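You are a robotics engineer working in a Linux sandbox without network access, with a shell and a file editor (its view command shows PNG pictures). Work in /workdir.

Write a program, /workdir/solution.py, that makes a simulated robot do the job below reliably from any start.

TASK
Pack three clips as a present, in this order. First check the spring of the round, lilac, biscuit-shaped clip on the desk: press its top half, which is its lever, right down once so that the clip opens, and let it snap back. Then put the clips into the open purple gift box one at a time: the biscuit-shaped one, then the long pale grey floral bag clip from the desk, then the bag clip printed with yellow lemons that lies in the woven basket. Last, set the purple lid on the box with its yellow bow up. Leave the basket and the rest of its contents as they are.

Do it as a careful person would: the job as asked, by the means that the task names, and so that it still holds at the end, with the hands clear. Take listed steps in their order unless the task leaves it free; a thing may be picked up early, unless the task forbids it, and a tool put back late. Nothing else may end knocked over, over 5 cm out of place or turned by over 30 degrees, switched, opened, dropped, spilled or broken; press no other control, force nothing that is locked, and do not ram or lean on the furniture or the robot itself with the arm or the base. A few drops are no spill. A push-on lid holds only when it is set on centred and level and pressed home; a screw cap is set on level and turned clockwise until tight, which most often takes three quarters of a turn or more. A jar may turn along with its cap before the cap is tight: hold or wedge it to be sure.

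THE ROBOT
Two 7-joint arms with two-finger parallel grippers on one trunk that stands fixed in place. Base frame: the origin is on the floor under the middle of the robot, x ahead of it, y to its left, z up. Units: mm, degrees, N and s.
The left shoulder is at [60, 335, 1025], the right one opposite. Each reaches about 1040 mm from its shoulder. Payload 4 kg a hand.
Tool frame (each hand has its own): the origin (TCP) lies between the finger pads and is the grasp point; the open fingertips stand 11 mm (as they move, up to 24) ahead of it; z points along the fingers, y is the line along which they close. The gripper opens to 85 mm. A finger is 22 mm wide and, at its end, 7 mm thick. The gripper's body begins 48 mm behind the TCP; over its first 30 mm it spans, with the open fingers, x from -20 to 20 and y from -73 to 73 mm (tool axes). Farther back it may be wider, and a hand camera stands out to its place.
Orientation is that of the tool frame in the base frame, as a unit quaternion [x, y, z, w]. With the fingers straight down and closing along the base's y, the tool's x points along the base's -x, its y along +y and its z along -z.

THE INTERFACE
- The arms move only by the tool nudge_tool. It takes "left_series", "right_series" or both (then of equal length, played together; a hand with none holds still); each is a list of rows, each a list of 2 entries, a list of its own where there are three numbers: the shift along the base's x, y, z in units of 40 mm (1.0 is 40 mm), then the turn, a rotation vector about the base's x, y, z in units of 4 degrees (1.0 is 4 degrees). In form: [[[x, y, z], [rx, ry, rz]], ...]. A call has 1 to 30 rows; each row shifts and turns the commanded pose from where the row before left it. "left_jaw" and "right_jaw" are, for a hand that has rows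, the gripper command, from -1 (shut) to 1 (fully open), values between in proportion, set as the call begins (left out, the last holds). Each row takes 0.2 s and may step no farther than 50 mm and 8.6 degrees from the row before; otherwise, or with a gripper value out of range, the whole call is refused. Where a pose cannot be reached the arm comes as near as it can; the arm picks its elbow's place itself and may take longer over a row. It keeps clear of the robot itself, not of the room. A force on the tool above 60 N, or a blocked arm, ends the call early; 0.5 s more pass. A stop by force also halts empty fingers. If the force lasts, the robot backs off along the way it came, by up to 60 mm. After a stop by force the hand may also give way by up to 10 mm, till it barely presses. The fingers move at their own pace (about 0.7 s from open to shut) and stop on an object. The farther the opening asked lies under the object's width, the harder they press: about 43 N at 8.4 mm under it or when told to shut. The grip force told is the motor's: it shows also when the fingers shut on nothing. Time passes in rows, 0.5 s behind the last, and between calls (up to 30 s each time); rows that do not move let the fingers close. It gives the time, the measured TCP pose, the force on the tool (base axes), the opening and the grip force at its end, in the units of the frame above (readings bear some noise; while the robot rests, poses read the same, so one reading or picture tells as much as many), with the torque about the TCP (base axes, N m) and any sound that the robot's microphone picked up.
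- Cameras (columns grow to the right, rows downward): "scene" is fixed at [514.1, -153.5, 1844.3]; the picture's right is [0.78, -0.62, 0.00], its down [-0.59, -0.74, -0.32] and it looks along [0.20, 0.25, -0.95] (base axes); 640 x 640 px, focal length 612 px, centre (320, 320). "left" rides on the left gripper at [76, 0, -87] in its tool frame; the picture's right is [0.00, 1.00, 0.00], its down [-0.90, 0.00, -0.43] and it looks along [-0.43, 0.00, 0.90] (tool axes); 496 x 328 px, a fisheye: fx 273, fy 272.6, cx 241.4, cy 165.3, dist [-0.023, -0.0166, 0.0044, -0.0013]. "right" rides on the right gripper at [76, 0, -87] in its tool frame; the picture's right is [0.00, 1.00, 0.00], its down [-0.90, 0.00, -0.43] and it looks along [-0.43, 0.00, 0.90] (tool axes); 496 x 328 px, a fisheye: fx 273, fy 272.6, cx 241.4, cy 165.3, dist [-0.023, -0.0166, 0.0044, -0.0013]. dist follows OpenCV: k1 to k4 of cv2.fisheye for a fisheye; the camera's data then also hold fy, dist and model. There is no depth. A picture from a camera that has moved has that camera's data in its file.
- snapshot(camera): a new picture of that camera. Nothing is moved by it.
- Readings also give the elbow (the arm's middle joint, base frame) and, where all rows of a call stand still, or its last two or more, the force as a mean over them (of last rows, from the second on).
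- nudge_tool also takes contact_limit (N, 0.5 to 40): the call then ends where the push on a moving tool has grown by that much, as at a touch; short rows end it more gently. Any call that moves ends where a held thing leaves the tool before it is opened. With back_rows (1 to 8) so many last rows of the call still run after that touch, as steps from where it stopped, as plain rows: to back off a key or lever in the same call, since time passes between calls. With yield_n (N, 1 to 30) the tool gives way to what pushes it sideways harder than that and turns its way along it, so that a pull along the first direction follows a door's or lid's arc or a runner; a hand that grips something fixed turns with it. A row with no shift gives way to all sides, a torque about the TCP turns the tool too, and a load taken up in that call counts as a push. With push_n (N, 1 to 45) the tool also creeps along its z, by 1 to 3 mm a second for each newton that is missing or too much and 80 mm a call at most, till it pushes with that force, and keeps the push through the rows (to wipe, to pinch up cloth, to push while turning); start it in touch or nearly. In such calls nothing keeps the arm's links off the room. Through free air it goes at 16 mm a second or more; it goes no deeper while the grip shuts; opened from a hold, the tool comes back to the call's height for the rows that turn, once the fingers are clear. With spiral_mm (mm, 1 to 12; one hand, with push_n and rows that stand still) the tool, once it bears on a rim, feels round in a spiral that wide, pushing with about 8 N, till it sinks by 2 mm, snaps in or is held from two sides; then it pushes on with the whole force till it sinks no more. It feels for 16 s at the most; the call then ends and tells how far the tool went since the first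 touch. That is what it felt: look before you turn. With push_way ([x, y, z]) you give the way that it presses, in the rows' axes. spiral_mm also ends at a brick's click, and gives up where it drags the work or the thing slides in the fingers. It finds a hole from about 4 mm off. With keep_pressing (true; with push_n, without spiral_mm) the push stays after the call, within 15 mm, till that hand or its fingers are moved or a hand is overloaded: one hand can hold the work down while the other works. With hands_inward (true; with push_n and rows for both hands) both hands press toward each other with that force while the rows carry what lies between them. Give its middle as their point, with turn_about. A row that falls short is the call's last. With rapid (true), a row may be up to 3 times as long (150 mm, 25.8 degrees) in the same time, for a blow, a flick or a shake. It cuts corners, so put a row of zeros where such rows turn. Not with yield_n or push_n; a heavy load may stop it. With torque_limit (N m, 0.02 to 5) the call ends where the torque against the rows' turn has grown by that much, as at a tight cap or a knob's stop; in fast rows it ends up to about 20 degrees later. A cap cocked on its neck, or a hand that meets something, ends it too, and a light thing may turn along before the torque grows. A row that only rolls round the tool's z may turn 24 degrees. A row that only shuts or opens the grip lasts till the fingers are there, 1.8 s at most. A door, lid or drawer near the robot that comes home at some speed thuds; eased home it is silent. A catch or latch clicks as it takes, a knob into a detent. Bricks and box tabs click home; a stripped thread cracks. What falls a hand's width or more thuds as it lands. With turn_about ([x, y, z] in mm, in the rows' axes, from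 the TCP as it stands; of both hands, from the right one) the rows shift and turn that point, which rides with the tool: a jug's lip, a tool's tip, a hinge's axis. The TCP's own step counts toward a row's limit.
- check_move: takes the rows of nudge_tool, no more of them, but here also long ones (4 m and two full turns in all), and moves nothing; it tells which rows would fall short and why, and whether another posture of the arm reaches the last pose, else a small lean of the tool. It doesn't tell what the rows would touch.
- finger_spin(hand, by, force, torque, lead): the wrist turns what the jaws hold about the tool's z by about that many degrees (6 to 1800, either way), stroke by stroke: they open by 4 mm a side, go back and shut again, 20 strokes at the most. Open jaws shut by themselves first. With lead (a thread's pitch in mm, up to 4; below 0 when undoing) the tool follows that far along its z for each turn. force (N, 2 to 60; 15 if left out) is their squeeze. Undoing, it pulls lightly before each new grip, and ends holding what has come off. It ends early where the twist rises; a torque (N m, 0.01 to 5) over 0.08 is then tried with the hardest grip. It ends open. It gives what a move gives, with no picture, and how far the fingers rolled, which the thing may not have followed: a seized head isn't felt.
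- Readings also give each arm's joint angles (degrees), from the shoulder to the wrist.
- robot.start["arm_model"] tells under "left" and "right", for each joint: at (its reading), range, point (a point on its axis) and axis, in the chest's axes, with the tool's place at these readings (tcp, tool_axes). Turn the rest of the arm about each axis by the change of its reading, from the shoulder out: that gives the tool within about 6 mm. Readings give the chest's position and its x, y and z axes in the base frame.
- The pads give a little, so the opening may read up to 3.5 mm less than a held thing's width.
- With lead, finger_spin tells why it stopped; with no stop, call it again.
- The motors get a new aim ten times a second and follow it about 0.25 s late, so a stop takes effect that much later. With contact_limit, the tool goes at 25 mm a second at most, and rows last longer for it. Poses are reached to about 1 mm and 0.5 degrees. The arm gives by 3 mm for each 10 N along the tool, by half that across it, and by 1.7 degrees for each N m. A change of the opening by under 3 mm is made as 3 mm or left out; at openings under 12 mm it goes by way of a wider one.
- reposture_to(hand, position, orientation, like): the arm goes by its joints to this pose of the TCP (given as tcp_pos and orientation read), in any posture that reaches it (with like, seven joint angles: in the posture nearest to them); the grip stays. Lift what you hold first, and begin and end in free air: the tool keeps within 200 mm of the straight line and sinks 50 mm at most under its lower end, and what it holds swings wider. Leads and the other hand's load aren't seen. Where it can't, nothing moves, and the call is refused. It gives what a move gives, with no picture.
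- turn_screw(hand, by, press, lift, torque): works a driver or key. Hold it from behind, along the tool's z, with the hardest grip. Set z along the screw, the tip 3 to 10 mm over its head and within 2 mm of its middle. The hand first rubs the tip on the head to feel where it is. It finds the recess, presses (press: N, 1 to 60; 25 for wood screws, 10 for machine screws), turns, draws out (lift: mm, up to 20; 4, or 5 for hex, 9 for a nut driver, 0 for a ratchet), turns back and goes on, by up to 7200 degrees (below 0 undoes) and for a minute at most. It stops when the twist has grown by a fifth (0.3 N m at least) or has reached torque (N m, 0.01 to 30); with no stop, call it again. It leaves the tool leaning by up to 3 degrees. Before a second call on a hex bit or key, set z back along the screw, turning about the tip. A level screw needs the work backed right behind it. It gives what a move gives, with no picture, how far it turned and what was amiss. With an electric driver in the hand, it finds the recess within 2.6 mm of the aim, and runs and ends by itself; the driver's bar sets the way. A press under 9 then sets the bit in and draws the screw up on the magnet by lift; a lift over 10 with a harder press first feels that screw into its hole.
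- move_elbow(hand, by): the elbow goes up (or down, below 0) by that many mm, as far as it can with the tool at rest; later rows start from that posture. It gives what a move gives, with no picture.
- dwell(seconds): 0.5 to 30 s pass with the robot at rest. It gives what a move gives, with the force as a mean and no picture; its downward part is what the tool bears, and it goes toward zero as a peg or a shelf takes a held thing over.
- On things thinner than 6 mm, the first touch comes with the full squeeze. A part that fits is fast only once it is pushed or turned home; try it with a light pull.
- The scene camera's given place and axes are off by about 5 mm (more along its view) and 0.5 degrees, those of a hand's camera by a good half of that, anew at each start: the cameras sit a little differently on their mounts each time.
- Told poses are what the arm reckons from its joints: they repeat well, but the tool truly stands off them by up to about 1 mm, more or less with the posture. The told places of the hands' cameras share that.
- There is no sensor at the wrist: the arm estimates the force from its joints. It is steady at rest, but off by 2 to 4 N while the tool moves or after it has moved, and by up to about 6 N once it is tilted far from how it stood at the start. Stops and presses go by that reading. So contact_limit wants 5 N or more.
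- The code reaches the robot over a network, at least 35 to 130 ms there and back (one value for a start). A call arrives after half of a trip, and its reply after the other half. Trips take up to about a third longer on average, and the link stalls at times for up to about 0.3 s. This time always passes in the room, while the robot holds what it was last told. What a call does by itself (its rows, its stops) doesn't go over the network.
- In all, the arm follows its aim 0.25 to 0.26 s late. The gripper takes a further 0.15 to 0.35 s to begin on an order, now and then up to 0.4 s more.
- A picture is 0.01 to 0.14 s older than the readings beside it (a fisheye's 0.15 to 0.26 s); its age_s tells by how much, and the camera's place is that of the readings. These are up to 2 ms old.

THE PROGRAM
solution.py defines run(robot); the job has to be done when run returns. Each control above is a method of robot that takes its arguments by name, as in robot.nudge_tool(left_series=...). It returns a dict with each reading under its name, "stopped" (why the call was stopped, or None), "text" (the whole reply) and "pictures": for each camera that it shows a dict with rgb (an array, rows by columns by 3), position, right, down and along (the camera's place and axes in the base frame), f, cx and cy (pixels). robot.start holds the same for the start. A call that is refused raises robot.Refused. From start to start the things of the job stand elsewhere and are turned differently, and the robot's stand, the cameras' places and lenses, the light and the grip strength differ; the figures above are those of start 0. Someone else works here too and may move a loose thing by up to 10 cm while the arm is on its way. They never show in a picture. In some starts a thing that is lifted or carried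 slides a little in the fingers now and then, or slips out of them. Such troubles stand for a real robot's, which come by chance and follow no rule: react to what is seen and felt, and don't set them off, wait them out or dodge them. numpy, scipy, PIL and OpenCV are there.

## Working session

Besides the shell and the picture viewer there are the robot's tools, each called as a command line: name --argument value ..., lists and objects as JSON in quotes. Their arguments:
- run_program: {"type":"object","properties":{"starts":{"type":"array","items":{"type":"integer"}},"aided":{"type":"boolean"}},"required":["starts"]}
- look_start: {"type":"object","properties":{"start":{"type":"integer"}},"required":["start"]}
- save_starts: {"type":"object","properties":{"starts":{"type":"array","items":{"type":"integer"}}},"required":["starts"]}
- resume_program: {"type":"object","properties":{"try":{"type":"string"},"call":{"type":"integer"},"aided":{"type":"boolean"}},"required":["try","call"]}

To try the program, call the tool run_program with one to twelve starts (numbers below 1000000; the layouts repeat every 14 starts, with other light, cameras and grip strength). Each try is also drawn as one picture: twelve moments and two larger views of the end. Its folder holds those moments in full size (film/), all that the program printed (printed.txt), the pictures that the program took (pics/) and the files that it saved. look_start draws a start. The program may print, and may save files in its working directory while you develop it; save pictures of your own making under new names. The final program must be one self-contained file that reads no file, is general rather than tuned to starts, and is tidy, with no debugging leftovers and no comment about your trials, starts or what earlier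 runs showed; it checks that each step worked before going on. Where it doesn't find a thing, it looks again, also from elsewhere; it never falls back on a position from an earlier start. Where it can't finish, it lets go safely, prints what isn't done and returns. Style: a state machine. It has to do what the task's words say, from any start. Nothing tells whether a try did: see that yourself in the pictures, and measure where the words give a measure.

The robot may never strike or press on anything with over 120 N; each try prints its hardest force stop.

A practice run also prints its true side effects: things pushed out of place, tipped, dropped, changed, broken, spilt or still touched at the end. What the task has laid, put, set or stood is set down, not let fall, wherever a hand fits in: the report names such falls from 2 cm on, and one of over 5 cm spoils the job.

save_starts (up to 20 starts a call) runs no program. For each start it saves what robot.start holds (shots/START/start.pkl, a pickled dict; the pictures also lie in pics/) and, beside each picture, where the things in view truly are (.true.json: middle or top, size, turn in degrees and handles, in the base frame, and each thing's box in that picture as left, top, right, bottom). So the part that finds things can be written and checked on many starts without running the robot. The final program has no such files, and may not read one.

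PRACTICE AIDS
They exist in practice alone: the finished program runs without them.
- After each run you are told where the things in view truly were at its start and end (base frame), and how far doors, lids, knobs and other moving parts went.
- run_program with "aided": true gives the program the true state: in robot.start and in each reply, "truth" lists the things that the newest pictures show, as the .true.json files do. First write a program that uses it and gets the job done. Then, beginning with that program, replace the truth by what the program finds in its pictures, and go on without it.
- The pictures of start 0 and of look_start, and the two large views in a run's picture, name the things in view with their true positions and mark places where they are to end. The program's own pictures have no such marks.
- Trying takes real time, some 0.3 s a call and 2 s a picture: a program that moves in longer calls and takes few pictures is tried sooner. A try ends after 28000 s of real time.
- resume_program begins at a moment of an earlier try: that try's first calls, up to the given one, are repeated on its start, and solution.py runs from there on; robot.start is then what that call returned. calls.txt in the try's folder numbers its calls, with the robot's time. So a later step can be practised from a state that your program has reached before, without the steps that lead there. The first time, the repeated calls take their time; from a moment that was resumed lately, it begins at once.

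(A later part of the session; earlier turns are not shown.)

```bash
cd /workdir && wc -l src/*.py && cat src/a_head.py src/b_geom.py src/c_plan.py
```

```text
   60 src/a_head.py
  240 src/b_geom.py
  268 src/c_plan.py
  171 src/d_arms.py
  372 src/e_vision.py
  237 src/f_eyes.py
  351 src/g_job.py
 1699 total
"""Pack three clips as a present.

A state machine presses the biscuit clip's lever once, lays the three clips in the gift box and
sets the lid on. The scene camera finds things roughly; the hand cameras, calibrated on the way,
measure them before every grasp and after every step. After a setback, such as a thing that
has been moved or has slipped, the thing is looked for again and the step is repeated.

Units are mm, degrees and N; places are in the base frame unless a name says otherwise.
"""
import math
from dataclasses import dataclass, replace
from enum import Enum, auto
from itertools import chain

import cv2
import numpy as np
from scipy.spatial.transform import Rotation

# The room and the things of the job.
DESK_Z = 760.0
WORK_AREA = ((400.0, 950.0), (-660.0, 480.0))
BASKET_AREA = ((400.0, 1150.0), (-660.0, 480.0))
CLEAR_Z, TRAVEL_Z, LID_TRAVEL_Z = DESK_Z + 115, DESK_Z + 155, DESK_Z + 190
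BOX_HALF, BOX_INNER, BOX_HEIGHT, BOX_FLOOR = 65.0, 63.0, 96.5, 4.0
LID_HALF, LID_HEIGHT, LID_SEAT, RIBBON_HALF = 69.0, 30.0, 68.5, 9.0
BOW_TOP, BOW_SKEW, KNOT_WIDTH = 52.0, 5.0, 17.0
BISCUIT_RADIUS, LEVER_RESTING, LEVER_DOWN = 20.5, 10.5, 9.5
BASKET_RIM, BASKET_FLOOR = 72.0, 9.0
# The basket's outline, as (bearing, radius).
BASKET_SIDE = np.array([(0, 215), (75, 224), (90, 213), (120, 208), (135, 203), (160, 214), (180, 216),
                        (200, 209), (215, 192), (240, 197), (260, 201), (290, 196), (360, 215)])
# Half of a bag clip's outline, as (along, across) from the jaw end to the ring end.
CLIP_SIDE = np.array([(-37.5, 0), (-37.2, 7), (-36, 11.5), (-33, 13.3), (-27, 13.5), (-18, 13),
                      (-9, 12.7), (-1, 13.6), (7, 15.5), (14, 16.8), (21, 17), (27, 15.4),
                      (32, 12), (35.7, 7), (37.5, 0)])
BISCUIT, GREY, LEMON = 'biscuit clip', 'grey floral clip', 'lemon clip'
BOX, LID, BASKET, LEVER = 'gift box', 'lid', 'basket', 'lever'
CLIPS = (BISCUIT, GREY, LEMON)
# The shapes in which a fallen clip may show too; on its back, a bag clip is plain.
STANDING = 'bag clip on its side'
TUMBLED = {GREY: (STANDING,), LEMON: (GREY, STANDING)}
# Half length, half width and height; a lid's height is that of its flat top.
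SIZE = {BISCUIT: (BISCUIT_RADIUS, BISCUIT_RADIUS, 15.0), GREY: (37.5, 17.0, 21.0),
        LEMON: (37.5, 17.0, 21.0), STANDING: (37.5, 11.0, 33.0),
        BOX: (BOX_HALF, BOX_HALF, BOX_HEIGHT), LID: (LID_HALF, LID_HALF, LID_HEIGHT)}

# The robot.
HANDS = ('left', 'right')
SHOULDER = {'left': np.array([60.0, 335, 1025]), 'right': np.array([60.0, -335, 1025])}
PARKING = {'left': np.array([400.0, 419, 1030]), 'right': np.array([400.0, -419, 1030])}
OTHER = {'left': 'right', 'right': 'left'}
UPPER_ARM, FOREARM, HAND_LENGTH, WRIST_REACH = 420.8, 314.4, 309.5, 728.0
PARKED_JOINTS = [-14.0, 8.0, 0.0, 102.0, 0.0, 71.0, 14.0]
FULL_GAP, FINGER_THICK, FINGER_HALF = 85.0, 7.5, 11.0
CAMERA_AT = np.array([76.4, 0.0, -86.7])
CAMERA_AXES = np.array([[0, -0.9026, -0.4305], [1, 0, 0], [0, -0.4305, 0.9026]])
ROW_MM, ROW_DEGREES, ROWS_PER_CALL, TOUCH = 45.0, 8.0, 30, 8.0
NEAR = 30.0     # height over a grasp from which the last picture is taken
UP = np.array([0.0, 0.0, 1.0])


# ---------------------------------------------------------------- geometry

def turn(vector):
    """Rotation matrices of rotation vectors given in degrees."""
    vector = np.asarray(vector, float)
    matrices = Rotation.from_rotvec(vector.reshape(-1, 3), degrees=True).as_matrix()
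    return matrices.reshape(vector.shape + (3,))


def turn_z(angle):
    return turn(np.multiply.outer(angle, UP))


def rotation_vector(matrix):
    return Rotation.from_matrix(matrix).as_rotvec(degrees=True)


def wrap(angle, period=360.0):
    return (angle + period / 2) % period - period / 2


def bearing(vector):
    return np.degrees(np.arctan2(vector[..., 1], vector[..., 0]))


def direction(angle):
    angle = np.radians(angle)
    return np.stack([np.cos(angle), np.sin(angle), 0 * angle], -1)


def grid(*axes):
    """Every combination of the axes' values, as one flat array for each axis."""
    return [a.ravel() for a in np.meshgrid(*[np.asarray(a, float) for a in axes], indexing='ij')]


@dataclass(frozen=True, eq=False)
class Pose:
    """A frame: its origin and its axes, as columns. Both may be stacks."""
    at: np.ndarray
    axes: np.ndarray

    @staticmethod
    def flat(x, y, z, yaw):
        return Pose(np.array([x, y, z], float), turn_z(float(yaw)))

    @property
    def yaw(self):
        return float(bearing(self.axes[:, 0]))

    @property
    def tilt(self):
        return math.degrees(math.acos(min(1.0, self.axes[2, 2])))

    def __matmul__(self, other):
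        return Pose(self.at + (self.axes @ other.at[..., None])[..., 0], self.axes @ other.axes)

    def __getitem__(self, index):
        return Pose(self.at[index], self.axes[index])

    def inverse(self):
        back = np.swapaxes(self.axes, -1, -2)
        return Pose(-(back @ self.at[..., None])[..., 0], back)

    def apply(self, points):
        return np.asarray(points, float) @ np.swapaxes(self.axes, -1, -2) + self.at[..., None, :]

    def local(self, points):
        return (np.asarray(points, float) - self.at) @ self.axes

    def shifted(self, by):
        return Pose(self.at + by, self.axes)

    def at_height(self, z):
        return self.shifted(UP * (z - self.at[2]))

    def level(self):
        return Pose.flat(*self.at, self.yaw)

    def nudged(self, step):
        """Moved by step[:3] and turned by step[3:], both along its own axes."""
        return self @ Pose(np.asarray(step[:3], float), turn(step[3:]))

    def distance(self, other):
        return float(np.linalg.norm((self.at - other.at)[:2]))


def turned_like(pose, model, symmetry):
    """Of the poses that look the same, the one that is turned most like a model."""
    return pose.nudged([0, 0, 0, 0, 0, symmetry * round((model.yaw - pose.yaw) / symmetry)])


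def tool_axes(heading, pitch=0.0, roll=0.0):
    """Fingers down with the camera on the side of `heading`; pitch swings the tips that way."""
    heading, pitch, roll = np.broadcast_arrays(heading, pitch, roll)
    return (turn_z(heading) @ turn(np.multiply.outer(roll, [1, 0, 0]))
            @ turn(np.multiply.outer(pitch, [0, -1, 0])) @ np.diag([1.0, -1.0, -1.0]))


def split_lean(axes):
    """A tool orientation as its heading and the rotation vector that leans it off the vertical."""
    axis = np.cross(-UP, axes[..., 2])
    size = np.linalg.norm(axis, axis=-1, keepdims=True)
    lean = axis / (size + 1e-12) * np.degrees(np.arctan2(size, -axes[..., 2, 2:]))
    return bearing((turn(-lean) @ axes)[..., 0]), lean


def wrist_offset(hand, tool):
    return tool.at - HAND_LENGTH * tool.axes[..., 2] - SHOULDER[hand]


def in_reach(hand, tool):
    """Whether the arm, elbow up, takes these poses clear of its limits and of the parked hand."""
    wrist = wrist_offset(hand, tool)
    apart = np.minimum(*(np.linalg.norm((point - PARKING[OTHER[hand]])[..., :2], axis=-1)
                         for point in (tool.at, wrist + SHOULDER[hand])))
    span = np.linalg.norm(wrist, axis=-1, keepdims=True)
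    out = wrist / span
    up = UP - out[..., 2:] * out
    up /= np.linalg.norm(up, axis=-1, keepdims=True)
    along = (UPPER_ARM ** 2 + span ** 2 - FOREARM ** 2) / (2 * span)
    elbow = along * out + np.sqrt(np.maximum(UPPER_ARM ** 2 - along ** 2, 0)) * up
    forearm = ((wrist - elbow)[..., None, :] @ tool.axes)[..., 0, :] / FOREARM
    bend = np.degrees(np.arccos(np.clip(forearm[..., 2], -1, 1)))
    outward = (tool.axes[..., 2] * np.cross(np.cross(UP, out), wrist - elbow)).sum(-1) > 0
    swing = wrap(split_lean(tool.axes)[0] - bearing(wrist))
    return ((span[..., 0] <= WRIST_REACH) & (span[..., 0] > 330) & outward & (bend > 24)
            & (bend < 108) & (np.abs(bearing(forearm)) < 150) & (np.abs(swing) < 150)
            & (apart > 240))


def lean_into_reach(hand, tool):
    """The same pose, leaned outward as far as the arm's length demands."""
    axis = np.cross(direction(bearing(tool.at - SHOULDER[hand])), UP)
    leaned = Pose(tool.at, turn(np.outer(np.arange(0, 60, 0.25), axis)) @ tool.axes)
    span = np.linalg.norm(wrist_offset(hand, leaned), axis=-1)
    return Pose(tool.at, leaned.axes[np.argmin(np.maximum(span, WRIST_REACH + 0.5))])


def fingertip(gap):
    """How far the fingertips stand ahead of the TCP at an opening."""
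    return math.sqrt(57.5 ** 2 - (37 - (FULL_GAP - gap) / 2) ** 2) - 33


def gripper_hull(gap):
    """Points on the outside of the hand, in the tool frame; the first eight are the tips."""
    half, tip = gap / 2, fingertip(gap)
    outer = half + FINGER_THICK
    knuckle = np.array([14, half + 30, tip - 46])
    crank = np.array([14, 63 + gap * 0.1, -66 - gap * 0.3])
    quarter = [(FINGER_HALF, half, tip), (FINGER_HALF, outer, tip), (FINGER_HALF, outer, tip - 16),
               (FINGER_HALF, outer + 3, tip - 32), (14, half + 23, tip - 39),
               (20, half + 13, tip - 42), *np.linspace(knuckle, crank, 6), (20, 40, -60),
               (20, 40, -85)]
    points = [(a * x, b * y, z) for x, y, z in quarter for a in (1, -1) for b in (1, -1)]
    for side in (1, -1):
        points += [(x, 17 * side, z) for x, z in ((-55, -85), (-55, -103), (-55, -121))]
        points += [(x, 14 * side, z) for x, z in ((66, -94), (88, -84), (101, -107))]
        points += [(x, 46 * side, -141) for x in (45, 83)]
    for z, radius in ((-105, 39), (-130, 40), (-160, 42), (-200, 44)):
        points += list(radius * direction(np.arange(0, 360, 45.0)) + z * UP)
    return np.array(points, float)


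def clip_half_width(along):
    return np.interp(along, CLIP_SIDE[:, 0], CLIP_SIDE[:, 1], left=-99, right=-99)


def clip_top(name, along):
    """Height of a clip's top; the lever rises toward the clip's +x."""
    if name == STANDING:
        return np.interp(along, [-37.5, -30, 0, 18, 30, 37.5], [25, 27.5, 29.6, 33, 29, 20])
    return 11.5 + 0.14 * along if name == BISCUIT else 13.0 + 0.2 * along


def clip_underside(name):
    if name == BISCUIT:
        return np.vstack([BISCUIT_RADIUS * direction(np.arange(0, 360, 30.0)), np.zeros(3)])
    side = CLIP_SIDE[[2, 5, 7, 9, 11, 13]]
    flat = np.vstack([side, side * [1, -1], side[[0, 1, 2, 5]] * [1, 0]])
    return np.c_[flat, np.zeros(len(flat))]


def height_over(name, pose, points, margin):
    """Height of a lying clip's back under the points, or -inf where they pass beside it."""
    local = pose.local(points)
    if name == BISCUIT:
        over = np.hypot(local[..., 0], local[..., 1]) < BISCUIT_RADIUS + margin
    else:
        along = local[..., 0] * 37 / (37.5 + margin)
        over = np.abs(local[..., 1]) < clip_half_width(along) + margin
    return np.where(over, pose.at[2] + clip_top(name, local[..., 0]), -np.inf)


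def basket_radius(angle):
    return np.interp(angle % 360, *BASKET_SIDE.T)


def above_and_beside(beside, above):
    """Distance to an upright obstacle from the distances to its side and to its top."""
    return np.where((beside > 0) & (above > 0), np.hypot(beside, above), np.maximum(beside, above))


def clearance(points, name, pose):
    """Distance from the points to a thing that stands on the desk; below 0 inside it."""
    local = pose.local(points)
    x, y, z = local[..., 0], local[..., 1], local[..., 2]
    if name == BASKET:
        outside = np.hypot(x, y) - basket_radius(bearing(local))
        thickness = 23 + 0.3 * np.maximum(55 - z, 0)
        wall = above_and_beside(np.maximum(outside, -outside - thickness), z - BASKET_RIM)
        # Notebooks lean against the wall in the basket's far half.
        notebooks = np.maximum(np.maximum(outside - 30, 10 - x), (z - BASKET_RIM - 1.5 * x) / 1.8)
        return np.minimum(wall, notebooks)
    if name == BISCUIT:
        return above_and_beside(np.hypot(x, y) - BISCUIT_RADIUS, z - 15)
    half_x, half_y, top = SIZE[name]
    beside = above_and_beside(np.abs(x) - half_x, np.abs(y) - half_y)
    return above_and_beside(beside, z - (BOW_TOP if name == LID else top))


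def least_clearance(points, things):
    """For each set of points, the least distance to any of the things."""
    room = np.full(points.shape[:-2], 99.0)
    for name, pose in things.items():
        room = np.minimum(room, clearance(points, name, pose).min(-1))
    return room


def block(name):
    """Points on the edges of the block that holds a thing, in its own frame."""
    half_x, half_y, top = SIZE[name]
    along, side, z = grid(np.linspace(-1, 1, 9), [-1, 1], [0, top])
    return np.vstack([np.c_[along * half_x, side * half_y, z], np.c_[side * half_x, along * half_y, z]])


def sight_cost(eyes, target, things):
    """A cost that grows as the things come between each eye and a target."""
    line = np.moveaxis(np.linspace(target + 10 * UP, eyes, 12), 0, -2)
    return np.maximum(16 - least_clearance(line, things), 0)

# ---------------------------------------------------------------- planning

# A pitched hand reaches toward the box's corners, which leaves room for the next clip.
BEST_PITCH = {BISCUIT: 30, GREY: 22, LEMON: 15, LID: 0}


@dataclass
class Grasp:
    hand: str
    tool: Pose      # where the fingers close
    width: float    # of the thing between the pads
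    gap: float      # opening on the way down
    held: Pose      # the thing in the tool frame, once the pads have squared it up
    cost: float


@dataclass
class Placement:
    tool: Pose
    cost: float


def rest_on(tips, axes, floor):
    """TCP heights at which the lowest of the tips is at the floor's height."""
    return floor - (tips @ np.swapaxes(axes, -1, -2))[..., 2].min(-1)


def grasp_styles(name):
    """Ways to take a thing: (place along it, hand's heading to it, twist, width, gap, cost)."""
    if name == LID:
        return [(0, heading + BOW_SKEW, 0, KNOT_WIDTH, 44, 0) for heading in (0, 180)]
    if name == BISCUIT:
        return [(0, heading + off, 0, 40, 54, abs(off) * 0.06)
                for heading in (0, 180) for off in range(-60, 61, 15)]
    spots = [(19, twist, 34, 0) for twist in (-22, -11, 0, 11, 22)]
    spots += [(along, twist, width, cost) for twist in (-11, 0, 11)
              for along, width, cost in ((6, 33, 1), (-10, 28, 3), (-24, 27, 7))]
    across = [(along, heading, twist, width, width + 10 + abs(twist) * 0.15, cost + abs(twist) * 0.2)
              for along, twist, width, cost in spots for heading in (0, 180)]
    return across + [(0, heading, 0, 75, FULL_GAP, 30) for heading in (90, -90)]


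def plan_grasps(name, pose, others):
    """Reachable grasps of a thing that keep the hand off the others, the best first."""
    pitch, roll = grid(np.arange(-30, 41, 5), np.arange(-24, 25, 2))
    grasps = []
    for along, heading, twist, width, gap, style_cost in grasp_styles(name):
        axes = tool_axes(heading + twist, pitch, roll)
        tips = gripper_hull(width)[:8]
        at = [along, 0, 0] - (fingertip(width) - (9 if name == LID else 4)) * axes[..., 2]
        at[:, 2] = rest_on(tips, axes, LID_HEIGHT + 2.5 if name == LID else 1.8)
        higher_tip = Pose(at, axes).apply(tips)[:, :4, 2].reshape(-1, 2, 2).min(1).max(1)
        top = BOW_TOP - 4 if name == LID else clip_top(name, -30 if width > 70 else along)
        overlap = top - higher_tip
        tool = pose @ Pose(at, axes)
        room = least_clearance(tool.apply(gripper_hull(gap + 1)), others)
        eyes = tool.apply(CAMERA_AT)[:, 0] + NEAR * UP
        cost = (style_cost + np.abs(roll) * 0.8 + np.abs(pitch - BEST_PITCH[name]) * 0.1
                + np.maximum(8 - overlap, 0) * 2 + np.maximum(12 - room, 0) ** 2 * 0.15
                + sight_cost(eyes, pose.at, others) * 0.2)
        for hand in HANDS:
            usable = in_reach(hand, tool) & (room > 3) & (overlap > 3.5)
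            for value in np.unique(pitch[usable]):
                best = np.argmin(np.where(usable & (pitch == value), cost, np.inf))
                # The pads square a clip up, but hardly by its round end.
                yields = twist - (np.clip(twist, -13, 13) if along > 10 else 0)
                gripped = pose.nudged([along, 0, 0, 0, 0, yields]).nudged([-along, 0, 0, 0, 0, 0])
                held = tool[best].inverse() @ gripped
                grasps.append(Grasp(hand, tool[best], width, gap, held, float(cost[best])))
    return sorted(grasps, key=lambda grasp: grasp.cost)


def levelled(held):
    """Tool axes at which a held thing lies level with its x along the base's."""
    return held.axes.T


def plan_stowing(name, hand, held, width, box, packed):
    """The pose inside the box from which a clip drops least and lies most to one side."""
    hull = gripper_hull(min(width + 7, FULL_GAP))
    tips = gripper_hull(width)[:8]
    underside = held.apply(clip_underside(name))
    square = -split_lean(levelled(held))[0] + box.yaw + 45
    quarter, off, tip, cant = grid([0, 90, 180, 270], [-8, 0, 8], [-14, -7, 0, 7, 14], [-8, 0, 8])
    heading = direction(box.yaw + 45 + quarter + off)
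    sideways = np.cross(UP, heading)
    axes = (turn(cant[:, None] * heading - tip[:, None] * sideways)
            @ turn_z(square + quarter + off) @ levelled(held))
    forward, aside = grid(np.arange(-12, 13, 4), np.arange(-9, 10, 3))
    floor, rim = box.at[2] + BOX_FLOOR, box.at[2] + BOX_HEIGHT
    best = None
    for index, orientation in enumerate(axes):
        low = np.vstack([underside, tips, hull[:8]]) @ orientation.T
        height = floor + 1.5 - low[:, 2].min()
        at_rim = orientation[:, 2] * (rim - height) / orientation[2, 2]
        at = box.at - at_rim + np.outer(forward, heading[index]) + np.outer(aside, sideways[index])
        at[:, 2] = height
        points = at[:, None] + low
        under = np.full(points.shape[:2], floor)
        for other, pose in packed.items():
            under = np.maximum(under, height_over(other, pose, points, 3.0) + 1)
        at[:, 2] += (under + 1.5 - points[..., 2]).max(1)
        tool = Pose(at, np.broadcast_to(orientation, (len(at), 3, 3)))
        local = box.local(tool.apply(np.vstack([hull, underside])))
        inside = BOX_INNER - np.abs(local[..., :2]).max(-1)
        room = above_and_beside(inside, local[..., 2] - BOX_HEIGHT).min(1)
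        middle = (tool @ held).at
        stacked = (under[:, :len(underside)] > floor).mean(1)
        central = np.maximum(1 - np.linalg.norm(local[:, len(hull):, :2], axis=-1) / 60, 0)
        in_the_way = central @ clip_top(name, clip_underside(name)[:, 0]) / len(underside)
        cost = ((middle[:, 2] - floor) * 0.6 + np.maximum(middle[:, 2] - floor - 14, 0) * 2
                + stacked * 20 + np.maximum(9 - room, 0) ** 2 * 0.5
                + in_the_way * (2.5 if len(packed) < 2 else 0))
        cost[~in_reach(hand, tool) | (room < 3)] = np.inf
        choice = np.argmin(cost)
        if cost[choice] < (best.cost if best else np.inf):
            best = Placement(tool[choice], float(cost[choice]))
    return best


def plan_capping(hand, held, box):
    """The tool pose that seats a held lid on the box."""
    seated = box.at + UP * LID_SEAT
    best = None
    for quarter in (0, 90, 180, 270):
        tool = Pose(seated, turn_z(box.yaw + quarter)) @ held.inverse()
        if in_reach(hand, tool) and in_reach(hand, tool.shifted(UP * (LID_HEIGHT + 8))):
            heading, lean = split_lean(tool.axes)
            swing = abs(wrap(heading - bearing(tool.at - SHOULDER[hand])))
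            cost = swing * 0.02 + np.linalg.norm(lean) * 0.3
            if best is None or cost < best.cost:
                best = Placement(tool, float(cost))
    return best


def alike(one, other):
    return (np.linalg.norm(one.at - other.at) < 10
            and np.linalg.norm(rotation_vector(one.axes @ other.axes.T)) < 14)


def plan_transfer(name, pose, others, box, packed, failed):
    """The grasp that serves both picking a thing up and putting it in or on the box."""
    grasps = plan_grasps(name, pose, others)
    grasps = [grasp for grasp in grasps
              if not any(alike(grasp.tool, tool) for tool in failed)] or grasps
    best, best_cost, tried = None, np.inf, set()
    for grasp in grasps:
        kind = (grasp.hand, *np.round(grasp.held.axes[2] * 8))
        if name != LID and (kind in tried or len(tried) >= 14):
            continue
        tried.add(kind)
        if name == LID:
            placement = plan_capping(grasp.hand, grasp.held, box)
        else:
            placement = plan_stowing(name, grasp.hand, grasp.held, grasp.width, box, packed)
        if placement and grasp.cost + placement.cost < best_cost:
            best, best_cost = grasp, grasp.cost + placement.cost
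    return best or (grasps[0] if grasps else None)


def plan_setting_down(name, hand, held, spots, others):
    """The tool pose that lays a held thing on a free spot, as near to both arms as may be."""
    best = None
    for spot in spots:
        yaws = np.arange(0, 360, 15.0)
        lying = Pose(np.tile(spot.at, (len(yaws), 1)), turn_z(spot.yaw + yaws))
        tool = lying @ held.inverse()
        room = np.minimum(least_clearance(tool.apply(gripper_hull(60)), others),
                          least_clearance(lying.apply(block(name)), others))
        cost = (max(np.linalg.norm(spot.at - shoulder) for shoulder in SHOULDER.values()) * 0.1
                + np.abs(wrap(yaws)) * 0.02 + np.maximum(40 - room, 0))
        cost[~in_reach(hand, tool) | (room < 10)] = np.inf
        choice = np.argmin(cost)
        if cost[choice] < (best.cost if best else np.inf):
            best = Placement(tool[choice], float(cost[choice]))
    return best


def plan_press(pose, others):
    """Hand and tool pose at which shut fingertips lie on the biscuit's lever when it is down."""
    heading, off, pitch, roll = grid([90, -90, 0, 180], [-20, 0, 20], np.arange(-20, 21, 4),
                                     np.arange(-20, 21, 4))
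    axes = tool_axes(pose.yaw + heading + off, pitch, roll)
    tips = gripper_hull(0)[:8]
    reach_in = np.abs((tips - fingertip(0) * UP) @ np.swapaxes(axes, 1, 2) @ pose.axes[:, 0]).max(1)
    at = pose.at + np.outer(10.5 + reach_in, pose.axes[:, 0]) - fingertip(0) * axes[..., 2]
    at[:, 2] = pose.at[2] + LEVER_DOWN + fingertip(0) * -axes[:, 2, 2]
    tool = Pose(at, axes)
    room = least_clearance(tool.apply(gripper_hull(0)), others)
    outward_lean = np.degrees(axes[..., 2] @ pose.axes[:, 0])
    cost = (np.hypot(pitch, roll) * 0.5 + np.maximum(outward_lean, 0) * 0.3 + np.abs(off) * 0.1
            + (heading % 180 == 0) * 3 + np.maximum(16 - room, 0) ** 2 * 0.15
            + sight_cost(tool.apply(CAMERA_AT)[:, 0], pose.at, others) * 0.4)
    costs = np.array([np.where(in_reach(hand, tool) & (room > 3), cost, np.inf) for hand in HANDS])
    hand, best = np.unravel_index(np.argmin(costs), costs.shape)
    return (HANDS[hand], tool[best]) if np.isfinite(costs.min()) else None


@dataclass
class Drag:
    hand: str
    tool: Pose      # with the shut fingertips on the clip's hinge
    shift: np.ndarray


def drag_shifts(shape, pose, others):
    """Shifts over the desk that give a clip room and topple a standing one, the best first."""
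    way, length = grid(np.arange(0, 360, 15), [25, 50, 80])
    shifts = direction(way) * length[:, None]
    outline, ends = pose.apply(block(shape)), pose.at + shifts
    start, *passing, room = (least_clearance(outline + share * shifts[:, None], others)
                             for share in (0, 0.2, 0.5, 1))
    reach = np.min([np.linalg.norm(ends - shoulder, axis=1) for shoulder in SHOULDER.values()], 0)
    cost = (np.maximum(45 - room, 0) + np.maximum(reach - 820, 0) * 0.6
            + length * (0.1 if pose.at[2] < DESK_Z + 2 else 0.8)
            + (shape == STANDING) * 30 * np.abs(direction(way) @ pose.axes[:, 0]))
    on_desk = ends[:, 0] > min(pose.at[0], others[BOX].at[0]) - 8
    usable = on_desk & (np.min(passing, 0) > np.minimum(start, 5) - 2)
    return shifts[usable][np.argsort(cost[usable])]


def plan_drag(shape, pose, others):
    """How to draw a clip into the open with a fingertip on its hinge, or None."""
    heading, pitch, roll, aside = grid(np.arange(0, 360, 15), np.arange(-40, 51, 10),
                                       np.arange(-30, 31, 10), [-5, 0, 5])
    along, hull = 0 if shape == BISCUIT else -10, gripper_hull(0)
    axes = tool_axes(heading, pitch, roll)
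    at = pose.apply(np.outer(aside, [0, 1, 0]) + [along, 0, 0]) - fingertip(0) * axes[..., 2]
    at[:, 2] = rest_on(hull[:8], axes, pose.at[2] + clip_top(shape, along))
    tool = Pose(at, axes)
    points = tool.apply(hull)
    room_at_start = least_clearance(points, others)
    for shift in drag_shifts(shape, pose, others)[:8]:
        room = np.minimum(room_at_start, least_clearance(points + shift, others))
        cost = np.hypot(pitch, roll) * 0.3 + np.abs(aside) * 0.6 + np.maximum(10 - room, 0) ** 2 * 0.3
        costs = np.array([np.where(in_reach(hand, tool) & in_reach(hand, tool.shifted(shift))
                                   & (room > 1.5), cost, np.inf) for hand in HANDS])
        hand, best = np.unravel_index(np.argmin(costs), costs.shape)
        if np.isfinite(costs.min()):
            return Drag(HANDS[hand], tool[best], shift)
    return None


def plan_view(hand, now, eye, target, things, wanted_swing):
    """A tool pose, clear above all things, that puts the camera near `eye` facing `target`."""
    heading, pitch, roll, rise = grid(np.arange(0, 360, 15), np.arange(-30, 46, 7.5),
                                      np.arange(-30, 31, 10), [0, 25, 50])
    axes = tool_axes(heading, pitch, roll)
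    eyes = eye + np.outer(rise, UP)
    tool = Pose(eyes - axes @ CAMERA_AT, axes)
    sight = ((target - eyes)[:, None] @ axes @ CAMERA_AXES)[:, 0]
    across = np.degrees(np.arctan2(sight[:, 0], sight[:, 2]))
    down = np.degrees(np.arctan2(sight[:, 1], sight[:, 2]))
    lowest = tool.at[:, 2] + (axes[:, 2] @ gripper_hull(FULL_GAP).T).min(1)
    radial = bearing(tool.at - SHOULDER[hand])
    swing = wrap(heading - radial)
    cost = np.abs(across) * 0.6 + np.abs(down + 8) + rise * 0.4
    if wanted_swing is None:
        cost += np.abs(swing - wrap(split_lean(now.axes)[0] - radial)) * 0.06
    else:
        cost += np.abs(swing - wanted_swing) * 0.5
    usable = (in_reach(hand, tool) & (lowest > CLEAR_Z) & (np.abs(across) < 30)
              & (down > -24) & (down < 12))
    usable[usable] = least_clearance(tool[usable].apply(gripper_hull(FULL_GAP)), things) > 15
    best = np.argmin(np.where(usable, cost, np.inf))
    return tool[best] if usable[best] else None
```

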